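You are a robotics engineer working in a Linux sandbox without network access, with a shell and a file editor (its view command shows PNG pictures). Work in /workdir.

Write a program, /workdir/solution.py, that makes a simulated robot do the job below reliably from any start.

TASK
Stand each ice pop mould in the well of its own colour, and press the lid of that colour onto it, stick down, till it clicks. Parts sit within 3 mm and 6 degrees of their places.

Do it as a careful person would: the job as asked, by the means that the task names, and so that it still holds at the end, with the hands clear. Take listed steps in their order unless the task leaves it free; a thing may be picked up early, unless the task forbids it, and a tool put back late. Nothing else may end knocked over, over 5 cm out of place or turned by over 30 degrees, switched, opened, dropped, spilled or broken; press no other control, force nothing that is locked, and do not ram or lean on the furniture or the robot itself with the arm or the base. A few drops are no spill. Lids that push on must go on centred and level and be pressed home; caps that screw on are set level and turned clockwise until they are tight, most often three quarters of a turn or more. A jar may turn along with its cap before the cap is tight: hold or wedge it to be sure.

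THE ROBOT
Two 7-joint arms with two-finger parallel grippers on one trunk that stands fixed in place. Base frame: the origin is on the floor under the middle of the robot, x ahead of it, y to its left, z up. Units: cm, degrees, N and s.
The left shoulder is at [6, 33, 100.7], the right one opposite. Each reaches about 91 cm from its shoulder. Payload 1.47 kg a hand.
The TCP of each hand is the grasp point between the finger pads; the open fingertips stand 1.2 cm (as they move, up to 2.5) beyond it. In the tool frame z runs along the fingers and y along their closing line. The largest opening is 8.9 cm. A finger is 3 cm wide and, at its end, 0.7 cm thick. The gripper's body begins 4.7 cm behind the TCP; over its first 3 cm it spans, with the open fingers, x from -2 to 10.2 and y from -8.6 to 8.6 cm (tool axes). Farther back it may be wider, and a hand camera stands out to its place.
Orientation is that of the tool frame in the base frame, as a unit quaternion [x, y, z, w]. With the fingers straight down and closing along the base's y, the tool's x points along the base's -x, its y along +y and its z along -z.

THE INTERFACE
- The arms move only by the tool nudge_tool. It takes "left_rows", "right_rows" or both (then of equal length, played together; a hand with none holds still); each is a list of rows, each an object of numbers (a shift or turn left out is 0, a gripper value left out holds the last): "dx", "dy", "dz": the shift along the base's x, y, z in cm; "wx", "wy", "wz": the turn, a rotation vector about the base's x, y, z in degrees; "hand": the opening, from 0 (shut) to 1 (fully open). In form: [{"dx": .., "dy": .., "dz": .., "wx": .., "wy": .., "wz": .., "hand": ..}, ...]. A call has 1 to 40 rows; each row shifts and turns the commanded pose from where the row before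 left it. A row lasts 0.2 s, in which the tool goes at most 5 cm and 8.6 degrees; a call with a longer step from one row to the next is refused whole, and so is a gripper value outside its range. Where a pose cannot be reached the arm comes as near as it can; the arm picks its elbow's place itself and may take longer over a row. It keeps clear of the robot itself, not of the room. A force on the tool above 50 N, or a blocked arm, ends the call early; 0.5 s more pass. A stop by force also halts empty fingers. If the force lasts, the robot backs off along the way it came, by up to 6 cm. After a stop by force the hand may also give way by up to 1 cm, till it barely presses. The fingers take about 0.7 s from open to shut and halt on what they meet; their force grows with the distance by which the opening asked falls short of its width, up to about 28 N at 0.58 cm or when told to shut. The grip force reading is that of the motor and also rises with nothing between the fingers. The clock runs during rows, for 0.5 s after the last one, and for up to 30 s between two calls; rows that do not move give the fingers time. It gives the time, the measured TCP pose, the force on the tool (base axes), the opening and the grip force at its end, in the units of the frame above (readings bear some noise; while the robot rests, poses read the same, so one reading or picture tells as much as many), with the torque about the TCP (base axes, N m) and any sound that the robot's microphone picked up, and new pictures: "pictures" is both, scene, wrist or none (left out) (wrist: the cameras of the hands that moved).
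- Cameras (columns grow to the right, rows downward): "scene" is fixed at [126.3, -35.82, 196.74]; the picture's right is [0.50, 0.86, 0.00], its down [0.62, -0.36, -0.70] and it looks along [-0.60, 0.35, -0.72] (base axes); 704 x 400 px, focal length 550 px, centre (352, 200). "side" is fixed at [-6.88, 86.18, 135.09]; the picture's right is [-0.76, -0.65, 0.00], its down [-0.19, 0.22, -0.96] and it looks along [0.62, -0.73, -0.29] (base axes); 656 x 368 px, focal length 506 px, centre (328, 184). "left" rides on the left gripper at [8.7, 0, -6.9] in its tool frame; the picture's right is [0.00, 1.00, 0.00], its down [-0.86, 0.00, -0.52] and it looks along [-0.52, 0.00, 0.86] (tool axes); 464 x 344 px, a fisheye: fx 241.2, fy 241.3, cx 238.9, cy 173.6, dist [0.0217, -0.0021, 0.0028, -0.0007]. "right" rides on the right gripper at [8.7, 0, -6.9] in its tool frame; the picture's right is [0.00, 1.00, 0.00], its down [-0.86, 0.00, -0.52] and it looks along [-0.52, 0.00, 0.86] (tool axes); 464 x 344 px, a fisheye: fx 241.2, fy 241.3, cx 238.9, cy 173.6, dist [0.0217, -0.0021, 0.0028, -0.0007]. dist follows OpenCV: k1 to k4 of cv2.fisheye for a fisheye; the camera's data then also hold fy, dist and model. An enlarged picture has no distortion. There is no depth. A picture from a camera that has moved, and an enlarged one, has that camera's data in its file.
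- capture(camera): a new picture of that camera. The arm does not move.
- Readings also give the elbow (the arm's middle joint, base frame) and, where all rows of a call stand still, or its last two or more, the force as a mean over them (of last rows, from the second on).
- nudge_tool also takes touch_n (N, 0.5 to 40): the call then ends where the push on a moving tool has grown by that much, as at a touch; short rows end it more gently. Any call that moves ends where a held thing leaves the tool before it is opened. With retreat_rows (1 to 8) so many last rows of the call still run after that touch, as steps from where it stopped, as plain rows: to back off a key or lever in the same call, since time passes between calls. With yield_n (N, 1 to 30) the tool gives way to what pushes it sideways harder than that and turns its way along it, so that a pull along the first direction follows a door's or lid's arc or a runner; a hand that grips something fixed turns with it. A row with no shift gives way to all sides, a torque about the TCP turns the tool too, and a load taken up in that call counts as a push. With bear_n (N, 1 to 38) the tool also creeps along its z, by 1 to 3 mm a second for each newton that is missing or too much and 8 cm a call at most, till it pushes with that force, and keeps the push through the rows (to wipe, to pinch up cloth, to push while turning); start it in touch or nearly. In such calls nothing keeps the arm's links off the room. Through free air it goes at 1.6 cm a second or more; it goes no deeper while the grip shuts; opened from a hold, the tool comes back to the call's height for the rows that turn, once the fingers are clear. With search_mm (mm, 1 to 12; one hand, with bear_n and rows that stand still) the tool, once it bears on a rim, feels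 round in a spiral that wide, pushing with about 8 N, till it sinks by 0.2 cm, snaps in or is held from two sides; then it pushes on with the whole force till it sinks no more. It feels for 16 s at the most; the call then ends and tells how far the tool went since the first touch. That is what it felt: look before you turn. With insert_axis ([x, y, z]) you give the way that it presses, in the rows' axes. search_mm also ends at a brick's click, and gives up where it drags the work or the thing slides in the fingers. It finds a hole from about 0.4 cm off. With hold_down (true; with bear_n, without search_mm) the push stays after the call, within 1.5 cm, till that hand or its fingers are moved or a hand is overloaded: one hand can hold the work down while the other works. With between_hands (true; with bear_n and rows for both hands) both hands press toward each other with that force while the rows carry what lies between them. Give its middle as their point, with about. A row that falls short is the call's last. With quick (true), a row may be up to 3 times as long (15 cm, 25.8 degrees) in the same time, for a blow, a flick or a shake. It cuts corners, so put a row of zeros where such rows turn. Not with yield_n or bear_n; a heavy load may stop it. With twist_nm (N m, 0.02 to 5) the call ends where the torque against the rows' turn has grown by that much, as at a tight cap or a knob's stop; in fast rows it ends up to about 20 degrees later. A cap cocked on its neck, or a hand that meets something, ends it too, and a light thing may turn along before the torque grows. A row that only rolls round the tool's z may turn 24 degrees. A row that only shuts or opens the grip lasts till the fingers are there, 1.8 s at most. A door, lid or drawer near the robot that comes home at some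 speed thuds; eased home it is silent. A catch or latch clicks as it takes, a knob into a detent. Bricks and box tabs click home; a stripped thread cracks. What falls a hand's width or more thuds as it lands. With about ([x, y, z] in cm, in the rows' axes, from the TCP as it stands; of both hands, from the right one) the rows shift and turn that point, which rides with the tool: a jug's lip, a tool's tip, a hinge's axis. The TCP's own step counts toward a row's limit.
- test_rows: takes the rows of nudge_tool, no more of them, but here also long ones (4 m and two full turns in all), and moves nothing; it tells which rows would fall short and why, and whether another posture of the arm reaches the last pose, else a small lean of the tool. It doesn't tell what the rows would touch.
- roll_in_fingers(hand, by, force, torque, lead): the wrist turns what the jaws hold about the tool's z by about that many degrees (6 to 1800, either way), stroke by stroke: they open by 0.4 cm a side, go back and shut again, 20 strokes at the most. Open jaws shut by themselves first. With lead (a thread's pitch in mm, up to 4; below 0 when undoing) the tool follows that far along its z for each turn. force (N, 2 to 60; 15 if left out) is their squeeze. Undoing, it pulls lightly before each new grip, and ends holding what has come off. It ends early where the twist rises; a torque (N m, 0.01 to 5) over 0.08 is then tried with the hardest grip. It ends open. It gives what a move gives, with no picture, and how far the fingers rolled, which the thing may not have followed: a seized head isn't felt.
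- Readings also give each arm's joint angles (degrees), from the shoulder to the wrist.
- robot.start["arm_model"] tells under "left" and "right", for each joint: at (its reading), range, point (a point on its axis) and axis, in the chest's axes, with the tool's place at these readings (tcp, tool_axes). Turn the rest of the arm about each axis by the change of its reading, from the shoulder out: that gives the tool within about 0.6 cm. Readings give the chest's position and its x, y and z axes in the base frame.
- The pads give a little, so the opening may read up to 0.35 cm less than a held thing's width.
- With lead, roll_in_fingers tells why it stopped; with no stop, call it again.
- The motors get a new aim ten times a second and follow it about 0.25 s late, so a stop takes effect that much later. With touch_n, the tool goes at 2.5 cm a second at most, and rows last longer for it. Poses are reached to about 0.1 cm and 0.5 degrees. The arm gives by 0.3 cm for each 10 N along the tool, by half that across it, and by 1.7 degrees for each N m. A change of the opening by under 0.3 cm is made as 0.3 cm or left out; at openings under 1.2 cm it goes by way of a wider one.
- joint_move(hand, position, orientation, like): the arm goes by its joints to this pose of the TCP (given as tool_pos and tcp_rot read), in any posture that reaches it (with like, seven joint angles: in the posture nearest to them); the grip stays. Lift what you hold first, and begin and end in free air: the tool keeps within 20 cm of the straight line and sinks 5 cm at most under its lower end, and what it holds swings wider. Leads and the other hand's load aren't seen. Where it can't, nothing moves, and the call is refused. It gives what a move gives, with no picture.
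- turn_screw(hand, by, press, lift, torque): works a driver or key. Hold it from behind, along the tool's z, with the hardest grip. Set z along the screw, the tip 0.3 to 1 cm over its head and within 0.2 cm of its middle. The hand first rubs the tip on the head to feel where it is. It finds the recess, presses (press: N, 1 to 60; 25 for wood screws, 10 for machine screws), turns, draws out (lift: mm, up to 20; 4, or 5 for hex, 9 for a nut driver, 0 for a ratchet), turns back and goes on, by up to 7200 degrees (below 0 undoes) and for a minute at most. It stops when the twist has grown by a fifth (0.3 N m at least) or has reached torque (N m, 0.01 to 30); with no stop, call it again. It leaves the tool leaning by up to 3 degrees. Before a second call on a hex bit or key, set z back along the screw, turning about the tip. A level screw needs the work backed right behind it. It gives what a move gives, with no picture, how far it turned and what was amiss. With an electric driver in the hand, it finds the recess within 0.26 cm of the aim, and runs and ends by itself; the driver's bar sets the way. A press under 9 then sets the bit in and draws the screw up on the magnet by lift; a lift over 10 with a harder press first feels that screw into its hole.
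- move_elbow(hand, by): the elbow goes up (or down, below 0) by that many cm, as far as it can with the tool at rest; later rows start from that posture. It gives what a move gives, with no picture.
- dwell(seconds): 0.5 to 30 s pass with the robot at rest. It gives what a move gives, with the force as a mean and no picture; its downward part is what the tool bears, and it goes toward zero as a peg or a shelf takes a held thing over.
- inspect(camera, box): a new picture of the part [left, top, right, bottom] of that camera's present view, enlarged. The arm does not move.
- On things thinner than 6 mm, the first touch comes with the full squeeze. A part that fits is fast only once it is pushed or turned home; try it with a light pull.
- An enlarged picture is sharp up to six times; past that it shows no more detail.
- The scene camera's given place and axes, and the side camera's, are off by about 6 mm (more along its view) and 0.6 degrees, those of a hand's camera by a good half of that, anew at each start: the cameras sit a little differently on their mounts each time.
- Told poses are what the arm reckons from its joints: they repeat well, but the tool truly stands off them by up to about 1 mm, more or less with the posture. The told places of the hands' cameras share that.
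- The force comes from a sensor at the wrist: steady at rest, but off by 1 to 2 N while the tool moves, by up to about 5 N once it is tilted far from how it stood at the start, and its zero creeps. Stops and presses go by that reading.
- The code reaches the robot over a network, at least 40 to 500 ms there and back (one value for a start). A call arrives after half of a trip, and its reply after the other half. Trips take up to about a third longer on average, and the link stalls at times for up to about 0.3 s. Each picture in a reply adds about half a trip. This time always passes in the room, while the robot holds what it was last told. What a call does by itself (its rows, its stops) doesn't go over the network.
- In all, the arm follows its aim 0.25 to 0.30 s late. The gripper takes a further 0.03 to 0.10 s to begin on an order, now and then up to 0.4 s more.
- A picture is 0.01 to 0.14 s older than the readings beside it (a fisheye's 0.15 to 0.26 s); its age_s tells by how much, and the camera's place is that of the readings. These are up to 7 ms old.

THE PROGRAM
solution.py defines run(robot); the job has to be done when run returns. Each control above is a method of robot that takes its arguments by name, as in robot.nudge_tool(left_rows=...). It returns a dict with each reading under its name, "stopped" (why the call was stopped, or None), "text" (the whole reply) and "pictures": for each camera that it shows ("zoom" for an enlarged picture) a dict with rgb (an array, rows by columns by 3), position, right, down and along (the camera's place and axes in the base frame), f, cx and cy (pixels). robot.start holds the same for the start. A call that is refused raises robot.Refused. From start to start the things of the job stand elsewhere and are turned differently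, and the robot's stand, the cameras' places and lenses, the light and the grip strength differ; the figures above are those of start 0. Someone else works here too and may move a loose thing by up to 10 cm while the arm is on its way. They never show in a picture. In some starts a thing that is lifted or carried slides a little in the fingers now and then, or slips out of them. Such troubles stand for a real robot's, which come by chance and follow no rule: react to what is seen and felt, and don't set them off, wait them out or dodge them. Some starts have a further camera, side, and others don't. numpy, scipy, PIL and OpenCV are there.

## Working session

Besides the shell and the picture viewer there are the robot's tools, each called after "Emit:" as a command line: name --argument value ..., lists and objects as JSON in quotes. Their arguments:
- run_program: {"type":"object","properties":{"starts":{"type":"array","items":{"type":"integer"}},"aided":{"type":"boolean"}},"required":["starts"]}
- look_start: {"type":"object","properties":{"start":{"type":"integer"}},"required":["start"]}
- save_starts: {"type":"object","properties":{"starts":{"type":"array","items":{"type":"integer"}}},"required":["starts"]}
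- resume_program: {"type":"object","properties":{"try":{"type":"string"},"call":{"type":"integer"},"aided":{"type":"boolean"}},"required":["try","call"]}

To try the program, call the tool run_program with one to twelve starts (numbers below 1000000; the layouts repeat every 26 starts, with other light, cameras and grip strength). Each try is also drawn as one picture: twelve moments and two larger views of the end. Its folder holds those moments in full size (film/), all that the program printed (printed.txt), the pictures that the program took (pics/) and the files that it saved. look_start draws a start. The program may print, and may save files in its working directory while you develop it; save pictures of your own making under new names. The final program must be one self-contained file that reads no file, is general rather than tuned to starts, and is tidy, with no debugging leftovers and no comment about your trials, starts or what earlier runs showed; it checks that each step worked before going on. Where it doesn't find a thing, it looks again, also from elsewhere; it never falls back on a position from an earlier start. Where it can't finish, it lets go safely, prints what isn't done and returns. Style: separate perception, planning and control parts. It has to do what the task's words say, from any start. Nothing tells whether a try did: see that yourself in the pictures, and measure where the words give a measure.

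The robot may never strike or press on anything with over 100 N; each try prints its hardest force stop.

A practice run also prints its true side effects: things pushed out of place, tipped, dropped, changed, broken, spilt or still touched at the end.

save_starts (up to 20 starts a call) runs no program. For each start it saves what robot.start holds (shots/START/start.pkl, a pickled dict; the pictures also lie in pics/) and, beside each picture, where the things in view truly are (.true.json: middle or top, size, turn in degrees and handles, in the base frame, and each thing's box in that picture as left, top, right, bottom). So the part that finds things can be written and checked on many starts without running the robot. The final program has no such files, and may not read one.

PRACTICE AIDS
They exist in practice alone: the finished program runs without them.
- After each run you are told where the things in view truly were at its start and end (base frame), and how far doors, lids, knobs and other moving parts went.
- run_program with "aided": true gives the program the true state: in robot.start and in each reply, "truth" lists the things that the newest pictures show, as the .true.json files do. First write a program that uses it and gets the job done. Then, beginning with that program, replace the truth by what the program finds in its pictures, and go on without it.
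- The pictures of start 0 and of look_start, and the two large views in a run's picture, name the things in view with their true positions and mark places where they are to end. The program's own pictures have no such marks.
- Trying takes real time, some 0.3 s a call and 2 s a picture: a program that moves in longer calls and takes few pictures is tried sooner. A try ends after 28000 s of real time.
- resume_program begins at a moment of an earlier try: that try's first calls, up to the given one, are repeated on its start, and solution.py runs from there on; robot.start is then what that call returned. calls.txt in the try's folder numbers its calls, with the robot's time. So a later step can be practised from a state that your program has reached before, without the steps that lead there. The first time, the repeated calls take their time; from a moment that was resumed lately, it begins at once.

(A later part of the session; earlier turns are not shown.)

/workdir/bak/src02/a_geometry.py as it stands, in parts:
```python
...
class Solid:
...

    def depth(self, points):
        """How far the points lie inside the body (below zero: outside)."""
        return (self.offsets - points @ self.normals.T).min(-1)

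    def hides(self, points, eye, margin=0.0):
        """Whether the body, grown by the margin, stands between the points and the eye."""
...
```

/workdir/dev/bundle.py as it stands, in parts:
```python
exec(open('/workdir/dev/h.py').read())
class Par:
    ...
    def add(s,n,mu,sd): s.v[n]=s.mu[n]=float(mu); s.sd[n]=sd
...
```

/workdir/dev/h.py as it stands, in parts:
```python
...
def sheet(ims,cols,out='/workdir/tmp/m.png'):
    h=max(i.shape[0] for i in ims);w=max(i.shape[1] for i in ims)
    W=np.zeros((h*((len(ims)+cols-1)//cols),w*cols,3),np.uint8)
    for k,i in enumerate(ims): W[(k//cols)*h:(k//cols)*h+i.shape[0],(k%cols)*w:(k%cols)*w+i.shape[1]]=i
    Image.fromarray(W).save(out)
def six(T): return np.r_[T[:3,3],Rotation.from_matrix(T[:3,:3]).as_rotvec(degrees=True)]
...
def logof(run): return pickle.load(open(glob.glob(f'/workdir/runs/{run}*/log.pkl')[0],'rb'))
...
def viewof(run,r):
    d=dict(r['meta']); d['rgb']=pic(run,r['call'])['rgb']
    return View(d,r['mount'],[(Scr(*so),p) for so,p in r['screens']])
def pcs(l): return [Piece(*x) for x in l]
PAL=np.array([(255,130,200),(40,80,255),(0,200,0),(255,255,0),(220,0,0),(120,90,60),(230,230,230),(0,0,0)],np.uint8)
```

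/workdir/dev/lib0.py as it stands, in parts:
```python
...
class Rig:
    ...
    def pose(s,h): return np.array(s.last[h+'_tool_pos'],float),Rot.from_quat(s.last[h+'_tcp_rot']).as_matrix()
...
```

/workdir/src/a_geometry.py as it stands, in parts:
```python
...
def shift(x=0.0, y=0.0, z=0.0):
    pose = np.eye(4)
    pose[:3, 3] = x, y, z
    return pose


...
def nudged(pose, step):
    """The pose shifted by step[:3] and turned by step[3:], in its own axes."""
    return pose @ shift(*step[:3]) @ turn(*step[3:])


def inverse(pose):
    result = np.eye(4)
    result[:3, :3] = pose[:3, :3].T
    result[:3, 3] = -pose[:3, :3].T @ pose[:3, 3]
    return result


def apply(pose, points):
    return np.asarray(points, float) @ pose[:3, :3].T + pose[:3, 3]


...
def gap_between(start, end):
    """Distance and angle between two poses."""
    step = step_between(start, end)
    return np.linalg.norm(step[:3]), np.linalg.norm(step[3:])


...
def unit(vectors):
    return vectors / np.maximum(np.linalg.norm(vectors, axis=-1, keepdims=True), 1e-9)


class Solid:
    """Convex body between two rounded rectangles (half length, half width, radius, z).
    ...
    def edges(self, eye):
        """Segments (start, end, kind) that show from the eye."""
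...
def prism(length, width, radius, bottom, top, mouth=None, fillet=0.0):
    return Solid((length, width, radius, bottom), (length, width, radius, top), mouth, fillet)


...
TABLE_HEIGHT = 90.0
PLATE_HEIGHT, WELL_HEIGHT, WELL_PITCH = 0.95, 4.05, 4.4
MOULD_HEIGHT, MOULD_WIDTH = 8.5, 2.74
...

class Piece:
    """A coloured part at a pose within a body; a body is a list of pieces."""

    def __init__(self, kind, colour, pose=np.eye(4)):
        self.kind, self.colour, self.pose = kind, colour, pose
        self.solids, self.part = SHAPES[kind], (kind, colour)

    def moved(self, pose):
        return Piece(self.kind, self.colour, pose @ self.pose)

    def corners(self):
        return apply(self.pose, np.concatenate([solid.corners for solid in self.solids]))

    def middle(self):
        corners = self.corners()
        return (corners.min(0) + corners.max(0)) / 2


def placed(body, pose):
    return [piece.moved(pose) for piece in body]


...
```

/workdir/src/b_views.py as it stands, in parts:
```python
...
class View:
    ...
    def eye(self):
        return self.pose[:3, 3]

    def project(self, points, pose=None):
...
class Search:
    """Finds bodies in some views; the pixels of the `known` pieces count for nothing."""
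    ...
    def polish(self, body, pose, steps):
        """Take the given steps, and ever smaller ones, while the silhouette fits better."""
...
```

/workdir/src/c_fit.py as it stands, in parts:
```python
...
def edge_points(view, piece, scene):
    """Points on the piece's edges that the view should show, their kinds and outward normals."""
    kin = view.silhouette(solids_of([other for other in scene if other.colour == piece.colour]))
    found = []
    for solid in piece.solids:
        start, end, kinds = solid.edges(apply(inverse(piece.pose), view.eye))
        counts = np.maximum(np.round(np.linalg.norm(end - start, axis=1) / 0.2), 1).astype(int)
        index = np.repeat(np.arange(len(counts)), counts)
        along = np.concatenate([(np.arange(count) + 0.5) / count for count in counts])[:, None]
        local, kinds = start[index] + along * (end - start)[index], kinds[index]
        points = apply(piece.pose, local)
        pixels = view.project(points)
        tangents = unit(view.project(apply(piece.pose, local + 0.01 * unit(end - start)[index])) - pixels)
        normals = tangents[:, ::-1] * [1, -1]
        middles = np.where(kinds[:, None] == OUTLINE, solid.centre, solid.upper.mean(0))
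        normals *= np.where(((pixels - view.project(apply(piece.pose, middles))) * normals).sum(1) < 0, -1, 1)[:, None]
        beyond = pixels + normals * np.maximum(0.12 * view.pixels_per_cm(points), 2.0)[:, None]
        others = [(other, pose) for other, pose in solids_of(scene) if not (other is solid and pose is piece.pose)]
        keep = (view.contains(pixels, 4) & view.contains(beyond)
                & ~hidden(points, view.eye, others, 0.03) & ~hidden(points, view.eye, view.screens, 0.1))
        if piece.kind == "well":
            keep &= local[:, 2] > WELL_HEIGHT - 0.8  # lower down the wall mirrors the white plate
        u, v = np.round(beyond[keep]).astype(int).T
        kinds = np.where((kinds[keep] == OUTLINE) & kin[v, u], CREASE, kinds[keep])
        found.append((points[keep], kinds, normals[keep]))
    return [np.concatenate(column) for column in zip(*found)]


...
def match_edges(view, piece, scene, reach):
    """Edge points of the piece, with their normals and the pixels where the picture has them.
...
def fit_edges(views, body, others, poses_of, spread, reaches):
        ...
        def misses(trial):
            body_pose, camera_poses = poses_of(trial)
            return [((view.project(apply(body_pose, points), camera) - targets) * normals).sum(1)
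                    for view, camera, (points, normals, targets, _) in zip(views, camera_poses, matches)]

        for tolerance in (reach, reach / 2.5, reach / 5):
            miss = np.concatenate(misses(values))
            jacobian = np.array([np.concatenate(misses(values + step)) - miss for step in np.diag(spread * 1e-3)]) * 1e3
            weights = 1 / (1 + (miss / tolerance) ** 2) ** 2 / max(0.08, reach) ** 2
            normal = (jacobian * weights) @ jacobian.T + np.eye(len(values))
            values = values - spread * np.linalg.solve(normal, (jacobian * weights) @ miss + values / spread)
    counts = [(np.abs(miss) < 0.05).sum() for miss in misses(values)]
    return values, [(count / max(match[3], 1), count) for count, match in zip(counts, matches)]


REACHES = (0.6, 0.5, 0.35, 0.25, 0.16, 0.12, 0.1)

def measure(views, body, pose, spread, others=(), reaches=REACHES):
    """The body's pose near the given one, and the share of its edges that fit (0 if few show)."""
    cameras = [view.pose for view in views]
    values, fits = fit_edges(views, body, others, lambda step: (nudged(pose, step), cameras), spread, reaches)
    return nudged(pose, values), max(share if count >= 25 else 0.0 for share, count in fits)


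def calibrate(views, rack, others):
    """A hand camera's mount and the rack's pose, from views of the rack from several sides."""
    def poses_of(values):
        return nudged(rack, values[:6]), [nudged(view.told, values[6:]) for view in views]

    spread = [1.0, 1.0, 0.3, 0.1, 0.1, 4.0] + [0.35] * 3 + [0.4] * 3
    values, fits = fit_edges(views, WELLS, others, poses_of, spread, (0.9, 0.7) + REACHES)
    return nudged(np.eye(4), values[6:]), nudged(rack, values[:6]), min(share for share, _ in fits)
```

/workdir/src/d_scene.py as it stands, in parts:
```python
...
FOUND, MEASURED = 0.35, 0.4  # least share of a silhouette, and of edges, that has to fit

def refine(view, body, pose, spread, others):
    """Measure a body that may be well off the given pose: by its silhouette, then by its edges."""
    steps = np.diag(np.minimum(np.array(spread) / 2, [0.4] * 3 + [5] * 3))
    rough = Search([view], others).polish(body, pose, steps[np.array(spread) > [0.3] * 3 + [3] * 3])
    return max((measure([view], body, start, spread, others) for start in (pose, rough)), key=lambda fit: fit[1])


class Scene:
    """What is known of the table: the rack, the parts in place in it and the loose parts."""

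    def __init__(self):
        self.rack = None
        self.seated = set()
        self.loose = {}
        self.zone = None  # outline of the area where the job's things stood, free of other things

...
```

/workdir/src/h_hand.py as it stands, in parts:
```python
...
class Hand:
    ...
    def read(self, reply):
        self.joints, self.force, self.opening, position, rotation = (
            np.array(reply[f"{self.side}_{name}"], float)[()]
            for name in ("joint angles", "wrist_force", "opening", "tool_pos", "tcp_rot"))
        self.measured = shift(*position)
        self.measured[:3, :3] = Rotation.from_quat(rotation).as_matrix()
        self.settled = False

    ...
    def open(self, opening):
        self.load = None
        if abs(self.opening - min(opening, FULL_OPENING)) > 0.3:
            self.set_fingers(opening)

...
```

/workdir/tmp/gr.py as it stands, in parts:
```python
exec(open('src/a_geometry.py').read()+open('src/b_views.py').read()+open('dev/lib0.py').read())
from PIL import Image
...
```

View /workdir/tmp/m.png

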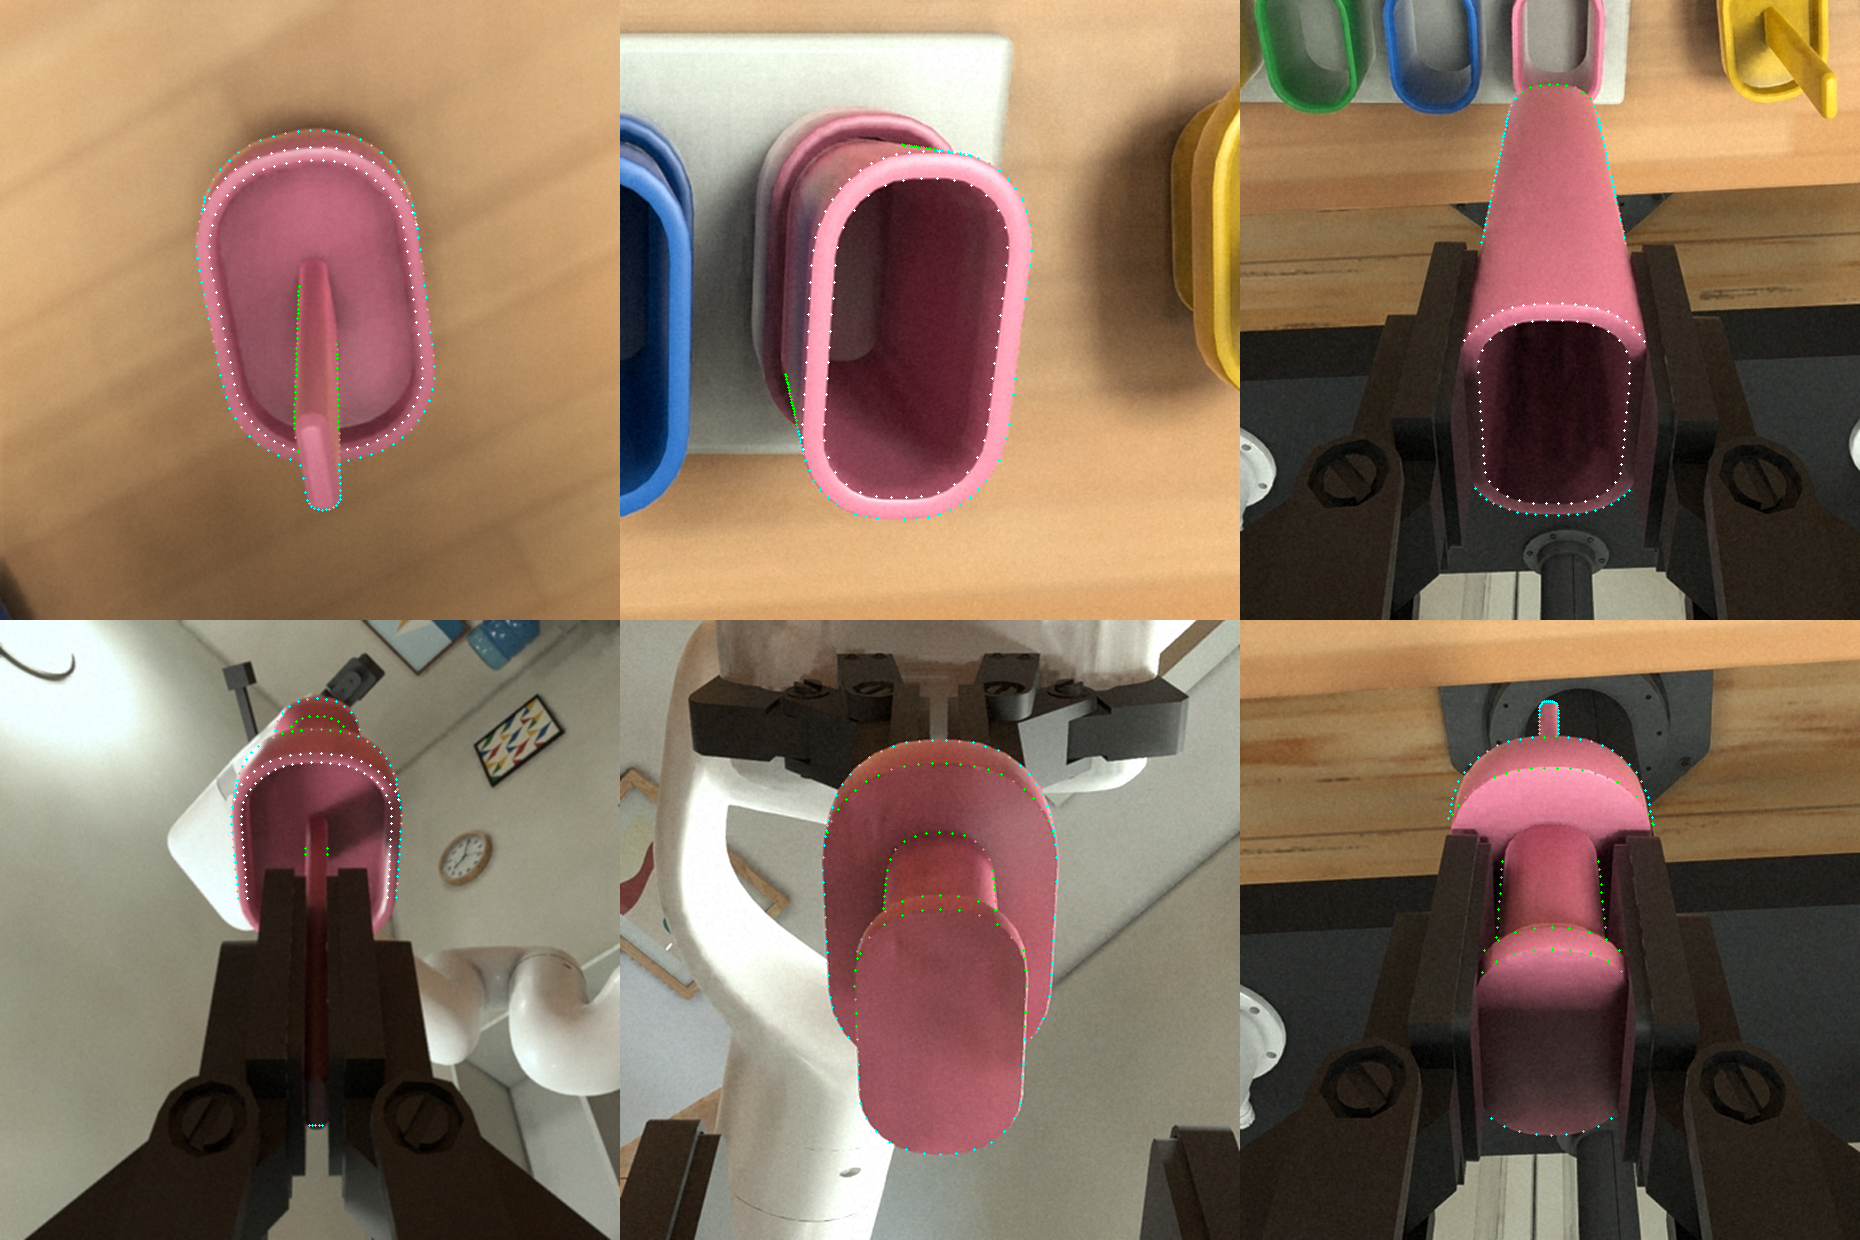

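```bash
cd /workdir; cp bak/src02/a_geometry.py src/a_geometry.py; python - <<'E'
p='src/a_geometry.py'; s=open(p).read()
s=s.replace('''    def depth(self, points):
        """How far the points lie inside the body (below zero: outside)."""
        return (self.offsets - points @ self.normals.T).min(-1)

''','')
a=s.index('PLATE_HEIGHT, WELL_HEIGHT'); b=s.index('class Piece:')
s=s[:a]+'''PLATE_HEIGHT, WELL_HEIGHT, WELL_PITCH = 1.03, 4.16, 4.4
MOULD_HEIGHT = 8.43
HANDLE_WIDTH, STICK_WIDTH, CAP_BACK, CAP_LIP, LID_HEIGHT = 2.18, 0.44, 3.17, 4.2, 9.68
LID_TOUCH, LID_HOME = 3.7, 3.52  # the mould's rim along the lid's z, loosely on and clicked home

SHAPES = {
    "well": [prism(2.49, 1.6, 1.4, PLATE_HEIGHT, WELL_HEIGHT, (2.245, 1.355, 1.16))],
    "mould": [Solid((2.0, 1.1, 0.89, 0.0), (2.295, 1.39, 1.19, MOULD_HEIGHT), (2.01, 1.11, 0.91))],
    "lid": [prism(2.645, 1.745, 1.56, CAP_BACK, CAP_LIP, (2.445, 1.55, 1.37)),
            prism(0.69, STICK_WIDTH / 2, 0.19, LID_HOME, LID_HEIGHT),
            prism(1.6, 0.79, 0.69, 0.4, CAP_BACK),
            prism(1.895, HANDLE_WIDTH / 2, 0.98, 0.0, 0.4)],
}


'''+s[b:]
open(p,'w').write(s)
E
grep -n MOULD_WIDTH src/*.py
cat > tmp/b.py <<'E'
exec(open('/workdir/dev/h.py').read())
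src=open('/workdir/src/c_fit.py').read()
L=logof('012')
cal=[r for r in L if r['what']=='calibrate']
def variant(w,reaches,soft):
    s=src.replace('max(0.08, reach) ** 2',w).replace('REACHES = (0.6, 0.5, 0.35, 0.25, 0.16, 0.12, 0.1)','REACHES = %r'%(reaches,))
    if soft: s=s.replace('(np.abs(miss) < 0.05).sum()','np.exp(-0.5 * (miss / %r) ** 2).sum()'%soft)
    exec(s,globals())
def test():
    M={}
    for h,r in zip(('right','left'),cal):
        m,rack,sh=calibrate([viewof('012',v) for v in r['views']],r['pose'],[]); M[h]=m; print(h,six(m),six(rack),'%.2f'%sh)
    seen=set()
    for r in L:
        c=r['views'][0]['call']
        if r['what']=='measure' and c in (17,36,42,53,56,61,64) and c not in seen:
            rng=np.random.default_rng(0); seen.add(c)
            v=viewof('012',dict(r['views'][0],mount=M['right' if c in (53,61) else 'left'])); body=pcs(r['body']); out=[]
            T,s0=measure([v],body,r['pose'],r['spread'],pcs(r['others']))
            C=body[0].pose@shift(z=4); good=[]; bad=[]; es=[]
            for k in range(24):
                a=rng.uniform(0,2*np.pi); d=rng.uniform(.3,1.0); p=rng.uniform(-10,10)
                R,s=measure([v],body,nudged(T,[d*np.cos(a),0,d*np.sin(a),0,p,0]),r['spread'],pcs(r['others']))
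                e=gap_between(R@C,T@C); (good if e[0]<.12 and e[1]<1 else bad).append((round(s,2),round(e[0],2),round(e[1],1)))
            print(c,body[0].part,six(inverse(r['pose'])@T),'%.2f'%s0,'good',len(good),min(good,default=[0])[0],max(good,default=[0])[0],'bad',[tuple(map(float,x)) for x in sorted(bad)[::-1][:4]])
for w,re,soft in [('max(0.08, reach) ** 2',(0.6, 0.5, 0.35, 0.25, 0.16, 0.12, 0.1),.035),('max(0.05, reach / 3) ** 2',(0.6, 0.5, 0.35, 0.25, 0.2,0.16,.14, 0.12, 0.1),.035)]:
    print(w,re,soft); variant(w,re,soft); test()
E
python tmp/b.py
```

```text
max(0.08, reach) ** 2 (0.6, 0.5, 0.35, 0.25, 0.16, 0.12, 0.1) 0.035
right [ 0.08 -0.21 -0.09  0.02  0.14 -0.04] [52.5   6.14 90.01  0.03  0.02 -3.64] 0.62
left [-0.09  0.46 -0.35  0.48 -0.17 -0.44] [52.61  6.18 89.99 -0.01  0.02 -4.04] 0.64
17 ('mould', 'pink') [-0.13  0.    0.11  0.18 -0.2   0.06] 0.74 good 14 0.73 0.75 bad [(0.55, 0.13, 2.8), (0.49, 0.88, 3.4), (0.49, 0.83, 3.4), (0.49, 0.61, 2.9)]
36 ('mould', 'green') [-0.08 -0.    0.14 -0.54  0.06 -0.12] 0.89 good 21 0.89 0.89 bad [(0.48, 0.44, 0.9), (0.48, 0.41, 0.9), (0.44, 0.69, 1.6)]
42 ('mould', 'yellow') [-0.15 -0.    0.07  0.04 -0.16 -0.17] 0.77 good 16 0.77 0.78 bad [(0.48, 0.51, 2.6), (0.48, 0.5, 2.7), (0.48, 0.48, 2.8), (0.48, 0.47, 2.7)]
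53 ('lid', 'pink') [-0.1  -0.01  0.07 -0.14  0.29 -0.39] 0.62 good 15 0.6 0.63 bad [(0.6, 0.06, 1.7), (0.57, 0.22, 9.8), (0.53, 0.27, 5.0), (0.43, 0.2, 3.4)]
56 ('lid', 'pink') [-0.13 -0.01  0.16  0.42  0.38  0.06] 0.66 good 10 0.62 0.67 bad [(0.67, 0.6, 0.2), (0.67, 0.55, 0.1), (0.66, 0.66, 0.2), (0.63, 0.66, 0.6)]
61 ('lid', 'blue') [-0.03 -0.01  0.   -0.09 -0.37 -0.33] 0.61 good 10 0.59 0.62 bad [(0.6, 0.13, 0.5), (0.59, 0.16, 1.1), (0.58, 0.11, 4.0), (0.56, 0.26, 11.2)]
64 ('lid', 'blue') [-0.07  0.    0.08  0.06  0.28  0.05] 0.64 good 6 0.64 0.66 bad [(0.6, 0.18, 4.7), (0.59, 0.18, 4.6), (0.58, 0.62, 2.8), (0.58, 0.28, 0.4)]
max(0.05, reach / 3) ** 2 (0.6, 0.5, 0.35, 0.25, 0.2, 0.16, 0.14, 0.12, 0.1) 0.035
right [ 0.08 -0.22 -0.09  0.02  0.14 -0.03] [52.5   6.14 90.01  0.05  0.1  -3.64] 0.61
left [-0.09  0.47 -0.36  0.49 -0.17 -0.5 ] [52.61  6.18 89.99 -0.02  0.07 -3.99] 0.63
17 ('mould', 'pink') [-0.14  0.    0.11  0.22 -0.18  0.02] 0.73 good 14 0.73 0.74 bad [(0.49, 0.89, 3.3), (0.49, 0.89, 3.3), (0.49, 0.88, 3.3), (0.48, 0.9, 3.3)]
36 ('mould', 'green') [-0.08  0.    0.14 -0.52  0.06 -0.14] 0.89 good 24 0.89 0.89 bad []
42 ('mould', 'yellow') [-0.15 -0.    0.07  0.07 -0.14 -0.25] 0.78 good 18 0.62 0.78 bad [(0.48, 0.49, 2.7), (0.48, 0.49, 2.7), (0.48, 0.48, 2.7), (0.38, 0.39, 4.2)]
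53 ('lid', 'pink') [-0.11 -0.03  0.08 -0.36  0.44 -0.63] 0.62 good 20 0.61 0.62 bad [(0.6, 0.08, 3.3), (0.41, 0.16, 2.9), (0.4, 0.38, 6.5), (0.38, 0.37, 6.4)]
56 ('lid', 'pink') [-0.13 -0.    0.16  0.48  0.42  0.22] 0.66 good 20 0.66 0.67 bad [(0.67, 0.57, 0.1), (0.66, 0.43, 0.4), (0.65, 0.37, 0.1), (0.44, 0.19, 9.5)]
61 ('lid', 'blue') [-0.02 -0.02  0.   -0.22 -0.53 -0.57] 0.61 good 11 0.6 0.62 bad [(0.63, 0.11, 5.2), (0.61, 0.13, 6.1), (0.6, 0.16, 7.6), (0.6, 0.15, 7.2)]
64 ('lid', 'blue') [-0.08  0.    0.08  0.06  0.31  0.15] 0.64 good 10 0.63 0.66 bad [(0.65, 0.98, 0.5), (0.65, 0.94, 0.5), (0.63, 0.78, 0.3), (0.59, 0.2, 5.2)]
```

```bash
cd /workdir; cat >> dev/h.py <<'E'
def matched(v,pieces,others=(),reach=.12,sc=2,gamma=.6):
    im=cv2.resize((255*(v.rgb/255)**gamma).astype(np.uint8),None,fx=sc,fy=sc,interpolation=cv2.INTER_CUBIC)
    px=lambda q: tuple(np.round((q+.5)*sc-.5).astype(int))
    for p in pieces:
        P,k,n=edge_points(v,p,list(pieces)+list(others))
        for q in v.project(P): cv2.circle(im,px(q),2,(255,0,0),-1)
        P,n,t,_=match_edges(v,p,list(pieces)+list(others),reach)
        for q,tt in zip(v.project(P),t): cv2.circle(im,px(q),2,(0,255,0),-1); cv2.line(im,px(q),px(tt),(255,255,0),1)
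    return im
E
cat > tmp/a.py <<'E'
exec(open('/workdir/dev/h.py').read())
L=logof('012')
ims=[]
seen=set()
M=nudged(np.eye(4),[-0.09,0.46,-0.35,0.48,-0.17,-0.44])
for r in L:
    if r['what']=='measure' and r['views'][0]['call'] in (56,64) and r['views'][0]['call'] not in seen:
        seen.add(r['views'][0]['call'])
        v=viewof('012',dict(r['views'][0],mount=M)); body=pcs(r['body']); T,s=measure([v],body,r['pose'],r['spread'],pcs(r['others']))
        ims.append(matched(v,placed(body,T),pcs(r['others']))[:,200:730])
        ims.append(cv2.resize(PAL[v.labels],None,fx=2,fy=2,interpolation=0)[:,200:730])
sheet(ims,4)
E
python tmp/a.py
```

```text
(no output)
```

View /workdir/tmp/m.png

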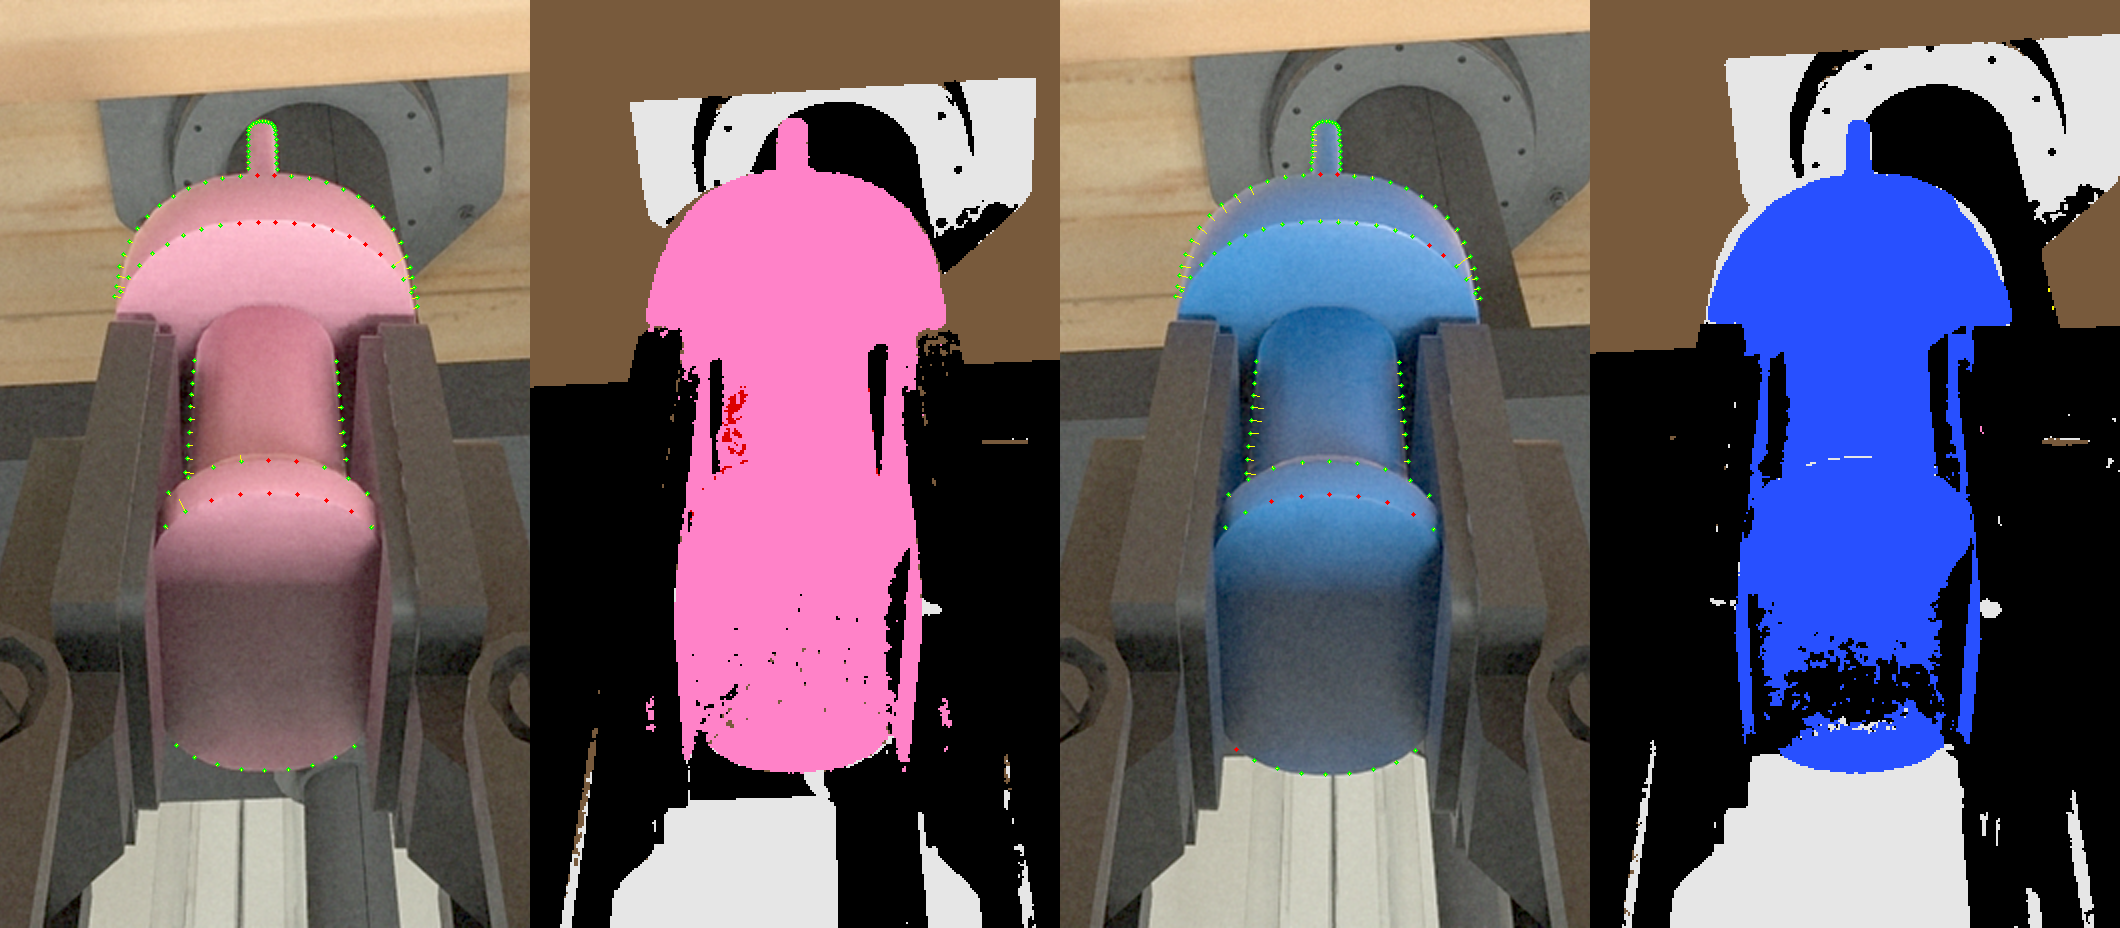

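```bash
cd /workdir; python - <<'E'
p='src/c_fit.py'; s=open(p).read()
old=s[s.index("        start, end, kinds = solid.edges("):s.index("        points = apply(piece.pose, local)")]
new='''        eye = apply(inverse(piece.pose), view.eye)
        start, end, kinds = solid.edges(eye)
        lengths = np.linalg.norm(np.cross(end - start, unit(start - eye)), axis=1)  # as they look from the eye
        marks = np.arange(0.01, lengths.sum(), 0.15)
        index = np.searchsorted(np.cumsum(lengths), marks)
        back = (np.cumsum(lengths)[index] - marks) / lengths[index]
        local, kinds = end[index] - back[:, None] * (end - start)[index], kinds[index]
'''
s=s.replace(old,new)
open(p,'w').write(s)
E
python tmp/b.py
```

```text
max(0.08, reach) ** 2 (0.6, 0.5, 0.35, 0.25, 0.16, 0.12, 0.1) 0.035
right [ 0.08 -0.21 -0.09  0.02  0.14 -0.03] [52.5   6.14 90.01  0.03  0.03 -3.65] 0.63
left [-0.09  0.46 -0.35  0.48 -0.17 -0.44] [52.61  6.18 89.99 -0.01  0.02 -4.04] 0.64
17 ('mould', 'pink') [-0.14  0.    0.11  0.17 -0.15  0.04] 0.74 good 13 0.74 0.74 bad [(0.43, 0.21, 2.9), (0.39, 0.14, 7.8), (0.38, 0.89, 3.8), (0.38, 0.88, 3.8)]
36 ('mould', 'green') [-0.07 -0.    0.14 -0.53  0.07 -0.12] 0.93 good 20 0.93 0.93 bad [(0.35, 0.47, 0.9), (0.35, 0.42, 1.0), (0.29, 0.72, 1.8), (0.0, 1.09, 1.6)]
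42 ('mould', 'yellow') [-0.15 -0.    0.07  0.06 -0.16 -0.15] 0.75 good 17 0.75 0.76 bad [(0.41, 0.52, 2.6), (0.41, 0.45, 2.9), (0.41, 0.42, 3.1), (0.29, 0.48, 5.9)]
53 ('lid', 'pink') [-0.11 -0.01  0.07 -0.15  0.46 -0.44] 0.61 good 15 0.59 0.61 bad [(0.59, 0.08, 1.2), (0.57, 0.22, 10.1), (0.57, 0.07, 2.8), (0.53, 0.21, 4.4)]
56 ('lid', 'pink') [-0.11 -0.01  0.15  0.42  0.25  0.03] 0.62 good 10 0.58 0.63 bad [(0.59, 0.05, 1.1), (0.56, 0.66, 1.4), (0.55, 0.71, 1.2), (0.55, 0.07, 4.5)]
61 ('lid', 'blue') [-0.03 -0.01  0.01 -0.12 -0.48 -0.46] 0.61 good 11 0.59 0.63 bad [(0.6, 0.13, 0.6), (0.58, 0.26, 11.5), (0.58, 0.13, 5.8), (0.53, 0.64, 8.7)]
64 ('lid', 'blue') [-0.07 -0.    0.08  0.01  0.3  -0.01] 0.65 good 6 0.62 0.65 bad [(0.6, 0.22, 5.1), (0.6, 0.21, 5.1), (0.6, 0.21, 5.1), (0.6, 0.2, 5.1)]
max(0.05, reach / 3) ** 2 (0.6, 0.5, 0.35, 0.25, 0.2, 0.16, 0.14, 0.12, 0.1) 0.035
right [ 0.07 -0.22 -0.09  0.02  0.15 -0.03] [52.5   6.14 90.01  0.05  0.11 -3.65] 0.63
left [-0.09  0.47 -0.36  0.49 -0.17 -0.5 ] [52.61  6.18 89.99 -0.03  0.06 -3.99] 0.63
17 ('mould', 'pink') [-0.14  0.    0.11  0.21 -0.14  0.02] 0.74 good 15 0.74 0.74 bad [(0.46, 0.55, 5.8), (0.45, 0.58, 6.2), (0.38, 0.96, 7.6), (0.38, 0.83, 7.5)]
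36 ('mould', 'green') [-0.08  0.    0.13 -0.53  0.08 -0.18] 0.93 good 21 0.93 0.93 bad [(0.36, 0.41, 0.9), (0.35, 0.4, 1.0), (0.35, 0.38, 1.0)]
42 ('mould', 'yellow') [-0.15 -0.    0.06  0.08 -0.14 -0.23] 0.75 good 18 0.75 0.75 bad [(0.42, 0.47, 2.8), (0.42, 0.47, 2.8), (0.33, 0.67, 5.8), (0.31, 0.93, 5.2)]
53 ('lid', 'pink') [-0.11 -0.03  0.07 -0.42  0.53 -0.67] 0.61 good 18 0.6 0.62 bad [(0.59, 0.16, 6.3), (0.58, 0.09, 3.7), (0.57, 0.19, 9.9), (0.39, 0.37, 6.7)]
56 ('lid', 'pink') [-0.12 -0.01  0.15  0.45  0.3   0.11] 0.62 good 21 0.62 0.63 bad [(0.57, 0.76, 0.3), (0.57, 0.6, 0.2), (0.45, 0.2, 10.0)]
61 ('lid', 'blue') [-0.04 -0.03  0.02 -0.31 -0.43 -0.81] 0.62 good 8 0.61 0.62 bad [(0.6, 0.22, 11.4), (0.59, 0.21, 11.3), (0.59, 0.21, 11.3), (0.59, 0.21, 11.2)]
64 ('lid', 'blue') [-0.08 -0.    0.08  0.05  0.34  0.27] 0.63 good 10 0.62 0.63 bad [(0.62, 0.22, 5.6), (0.61, 0.2, 5.1), (0.61, 0.19, 5.1), (0.6, 0.21, 5.1)]
```

```bash
cd /workdir; python - <<'E'
p='src/c_fit.py'; s=open(p).read()
s=s.replace("marks = np.arange(0.01, lengths.sum(), 0.15)","marks = np.arange(0.01, lengths.sum(), 0.13 * solid.upper[:, 1].max() ** 0.6)")
s=s.replace('max(0.08, reach) ** 2','max(0.06, reach / 3) ** 2').replace('REACHES = (0.6, 0.5, 0.35, 0.25, 0.16, 0.12, 0.1)','REACHES = (0.6, 0.5, 0.35, 0.25, 0.18, 0.14, 0.12, 0.1)')
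s=s.replace('(np.abs(miss) < 0.05).sum()','np.exp(-0.5 * (miss / 0.04) ** 2).sum()')
open(p,'w').write(s)
p='src/d_scene.py'; s=open(p).read()
a=s.index('def refine'); b=s.index('class Scene')
s=s[:a]+'''def refine(view, body, pose, spread, others):
    """Measure a body that may be well off the given pose, trying from several sides of it."""
    steps = np.diag(spread)[np.array(spread) > [0.3] * 3 + [3] * 3]
    fits = [measure([view], body, nudged(pose, step), spread, others) for step in np.r_[np.zeros((1, 6)), steps, -steps]]
    best, share = max(fits, key=lambda fit: fit[1])
    if share < MEASURED:
        best = Search([view], others).polish(body, pose, steps / 2)
    elif share < fits[0][1] + 0.04:
        best = fits[0][0]
    return measure([view], body, best, spread, others)


'''+s[b:]
open(p,'w').write(s)
E
cat > tmp/b.py <<'E'
exec(open('/workdir/dev/h.py').read())
L=logof('012')
cal=[r for r in L if r['what']=='calibrate']
M={}
for h,r in zip(('right','left'),cal):
    m,rack,sh=calibrate([viewof('012',v) for v in r['views']],r['pose'],[]); M[h]=m; print(h,six(m),six(rack),'%.2f'%sh)
seen=set()
for r in L:
    c=r['views'][0]['call']
    if r['what']=='measure' and c in (17,36,42,53,56,61,64,15,52,60) and c not in seen:
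        rng=np.random.default_rng(0); seen.add(c)
        v=viewof('012',dict(r['views'][0],mount=M['right' if c in (53,61,52,60) else 'left'])); body=pcs(r['body']); out=[]
        t=time.time(); T,s0=refine(v,body,r['pose'],r['spread'],pcs(r['others'])); t=time.time()-t
        C=body[0].pose@shift(z=4); good=[]; bad=[]; es=[]
        for k in range(12):
            a=rng.uniform(0,2*np.pi); d=rng.uniform(.3,1.0); p=rng.uniform(-10,10)
            st=[d*np.cos(a),0,d*np.sin(a),0,p,0] if r['spread'][0]<1 else [1.5*d*np.cos(a),1.5*d*np.sin(a),0,0,0,3*p]
            R,s=refine(v,body,nudged(T,st),r['spread'],pcs(r['others']))
            e=gap_between(R@C,T@C); (good if e[0]<.12 and e[1]<1 else bad).append((round(s,2),round(e[0],2),round(e[1],1)))
        print(c,body[0].part,six(inverse(r['pose'])@T),'%.2f %.1fs'%(s0,t),'good',len(good),min(good,default=[0])[0],max(good,default=[0])[0],'bad',[tuple(map(float,x)) for x in sorted(bad)[::-1][:4]])
E
python tmp/b.py
```

```text
right [ 0.07 -0.21 -0.09  0.02  0.15 -0.02] [52.5   6.14 90.01  0.04  0.07 -3.66] 0.66
left [-0.09  0.47 -0.36  0.49 -0.17 -0.5 ] [52.61  6.18 89.99 -0.02  0.05 -3.99] 0.67
15 ('mould', 'pink') [-0.23 -0.12 -0.09  0.11 -0.06 -8.18] 0.87 0.3s good 12 0.87 0.88 bad []
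17 ('mould', 'pink') [-0.14  0.    0.11  0.19 -0.16 -0.  ] 0.75 0.3s good 12 0.75 0.75 bad []
36 ('mould', 'green') [-0.07 -0.    0.13 -0.57  0.08 -0.2 ] 0.93 0.4s good 12 0.93 0.93 bad []
42 ('mould', 'yellow') [-0.15 -0.    0.07  0.09 -0.15 -0.21] 0.76 0.4s good 12 0.76 0.76 bad []
52 ('lid', 'pink') [ 0.06 -0.02 -0.14  0.24  0.05  9.03] 0.84 0.6s good 12 0.84 0.84 bad []
53 ('lid', 'pink') [-0.12 -0.07  0.09 -0.86  0.51 -0.75] 0.61 0.6s good 11 0.6 0.61 bad [(0.6, 0.13, 6.3)]
56 ('lid', 'pink') [-0.12 -0.01  0.15  0.46  0.39  0.24] 0.72 0.5s good 12 0.72 0.72 bad []
60 ('lid', 'blue') [ 0.2   0.06 -0.1   0.1   0.15 -8.12] 0.66 0.6s good 12 0.65 0.65 bad []
61 ('lid', 'blue') [-0.04 -0.03  0.02 -0.33 -0.37 -0.57] 0.60 0.6s good 6 0.6 0.61 bad [(0.63, 0.22, 11.5), (0.62, 0.22, 11.6), (0.62, 0.22, 11.6), (0.62, 0.22, 11.6)]
64 ('lid', 'blue') [-0.08 -0.01  0.08  0.06  0.31  0.37] 0.72 0.6s good 11 0.72 0.73 bad [(0.65, 1.07, 1.2)]
```

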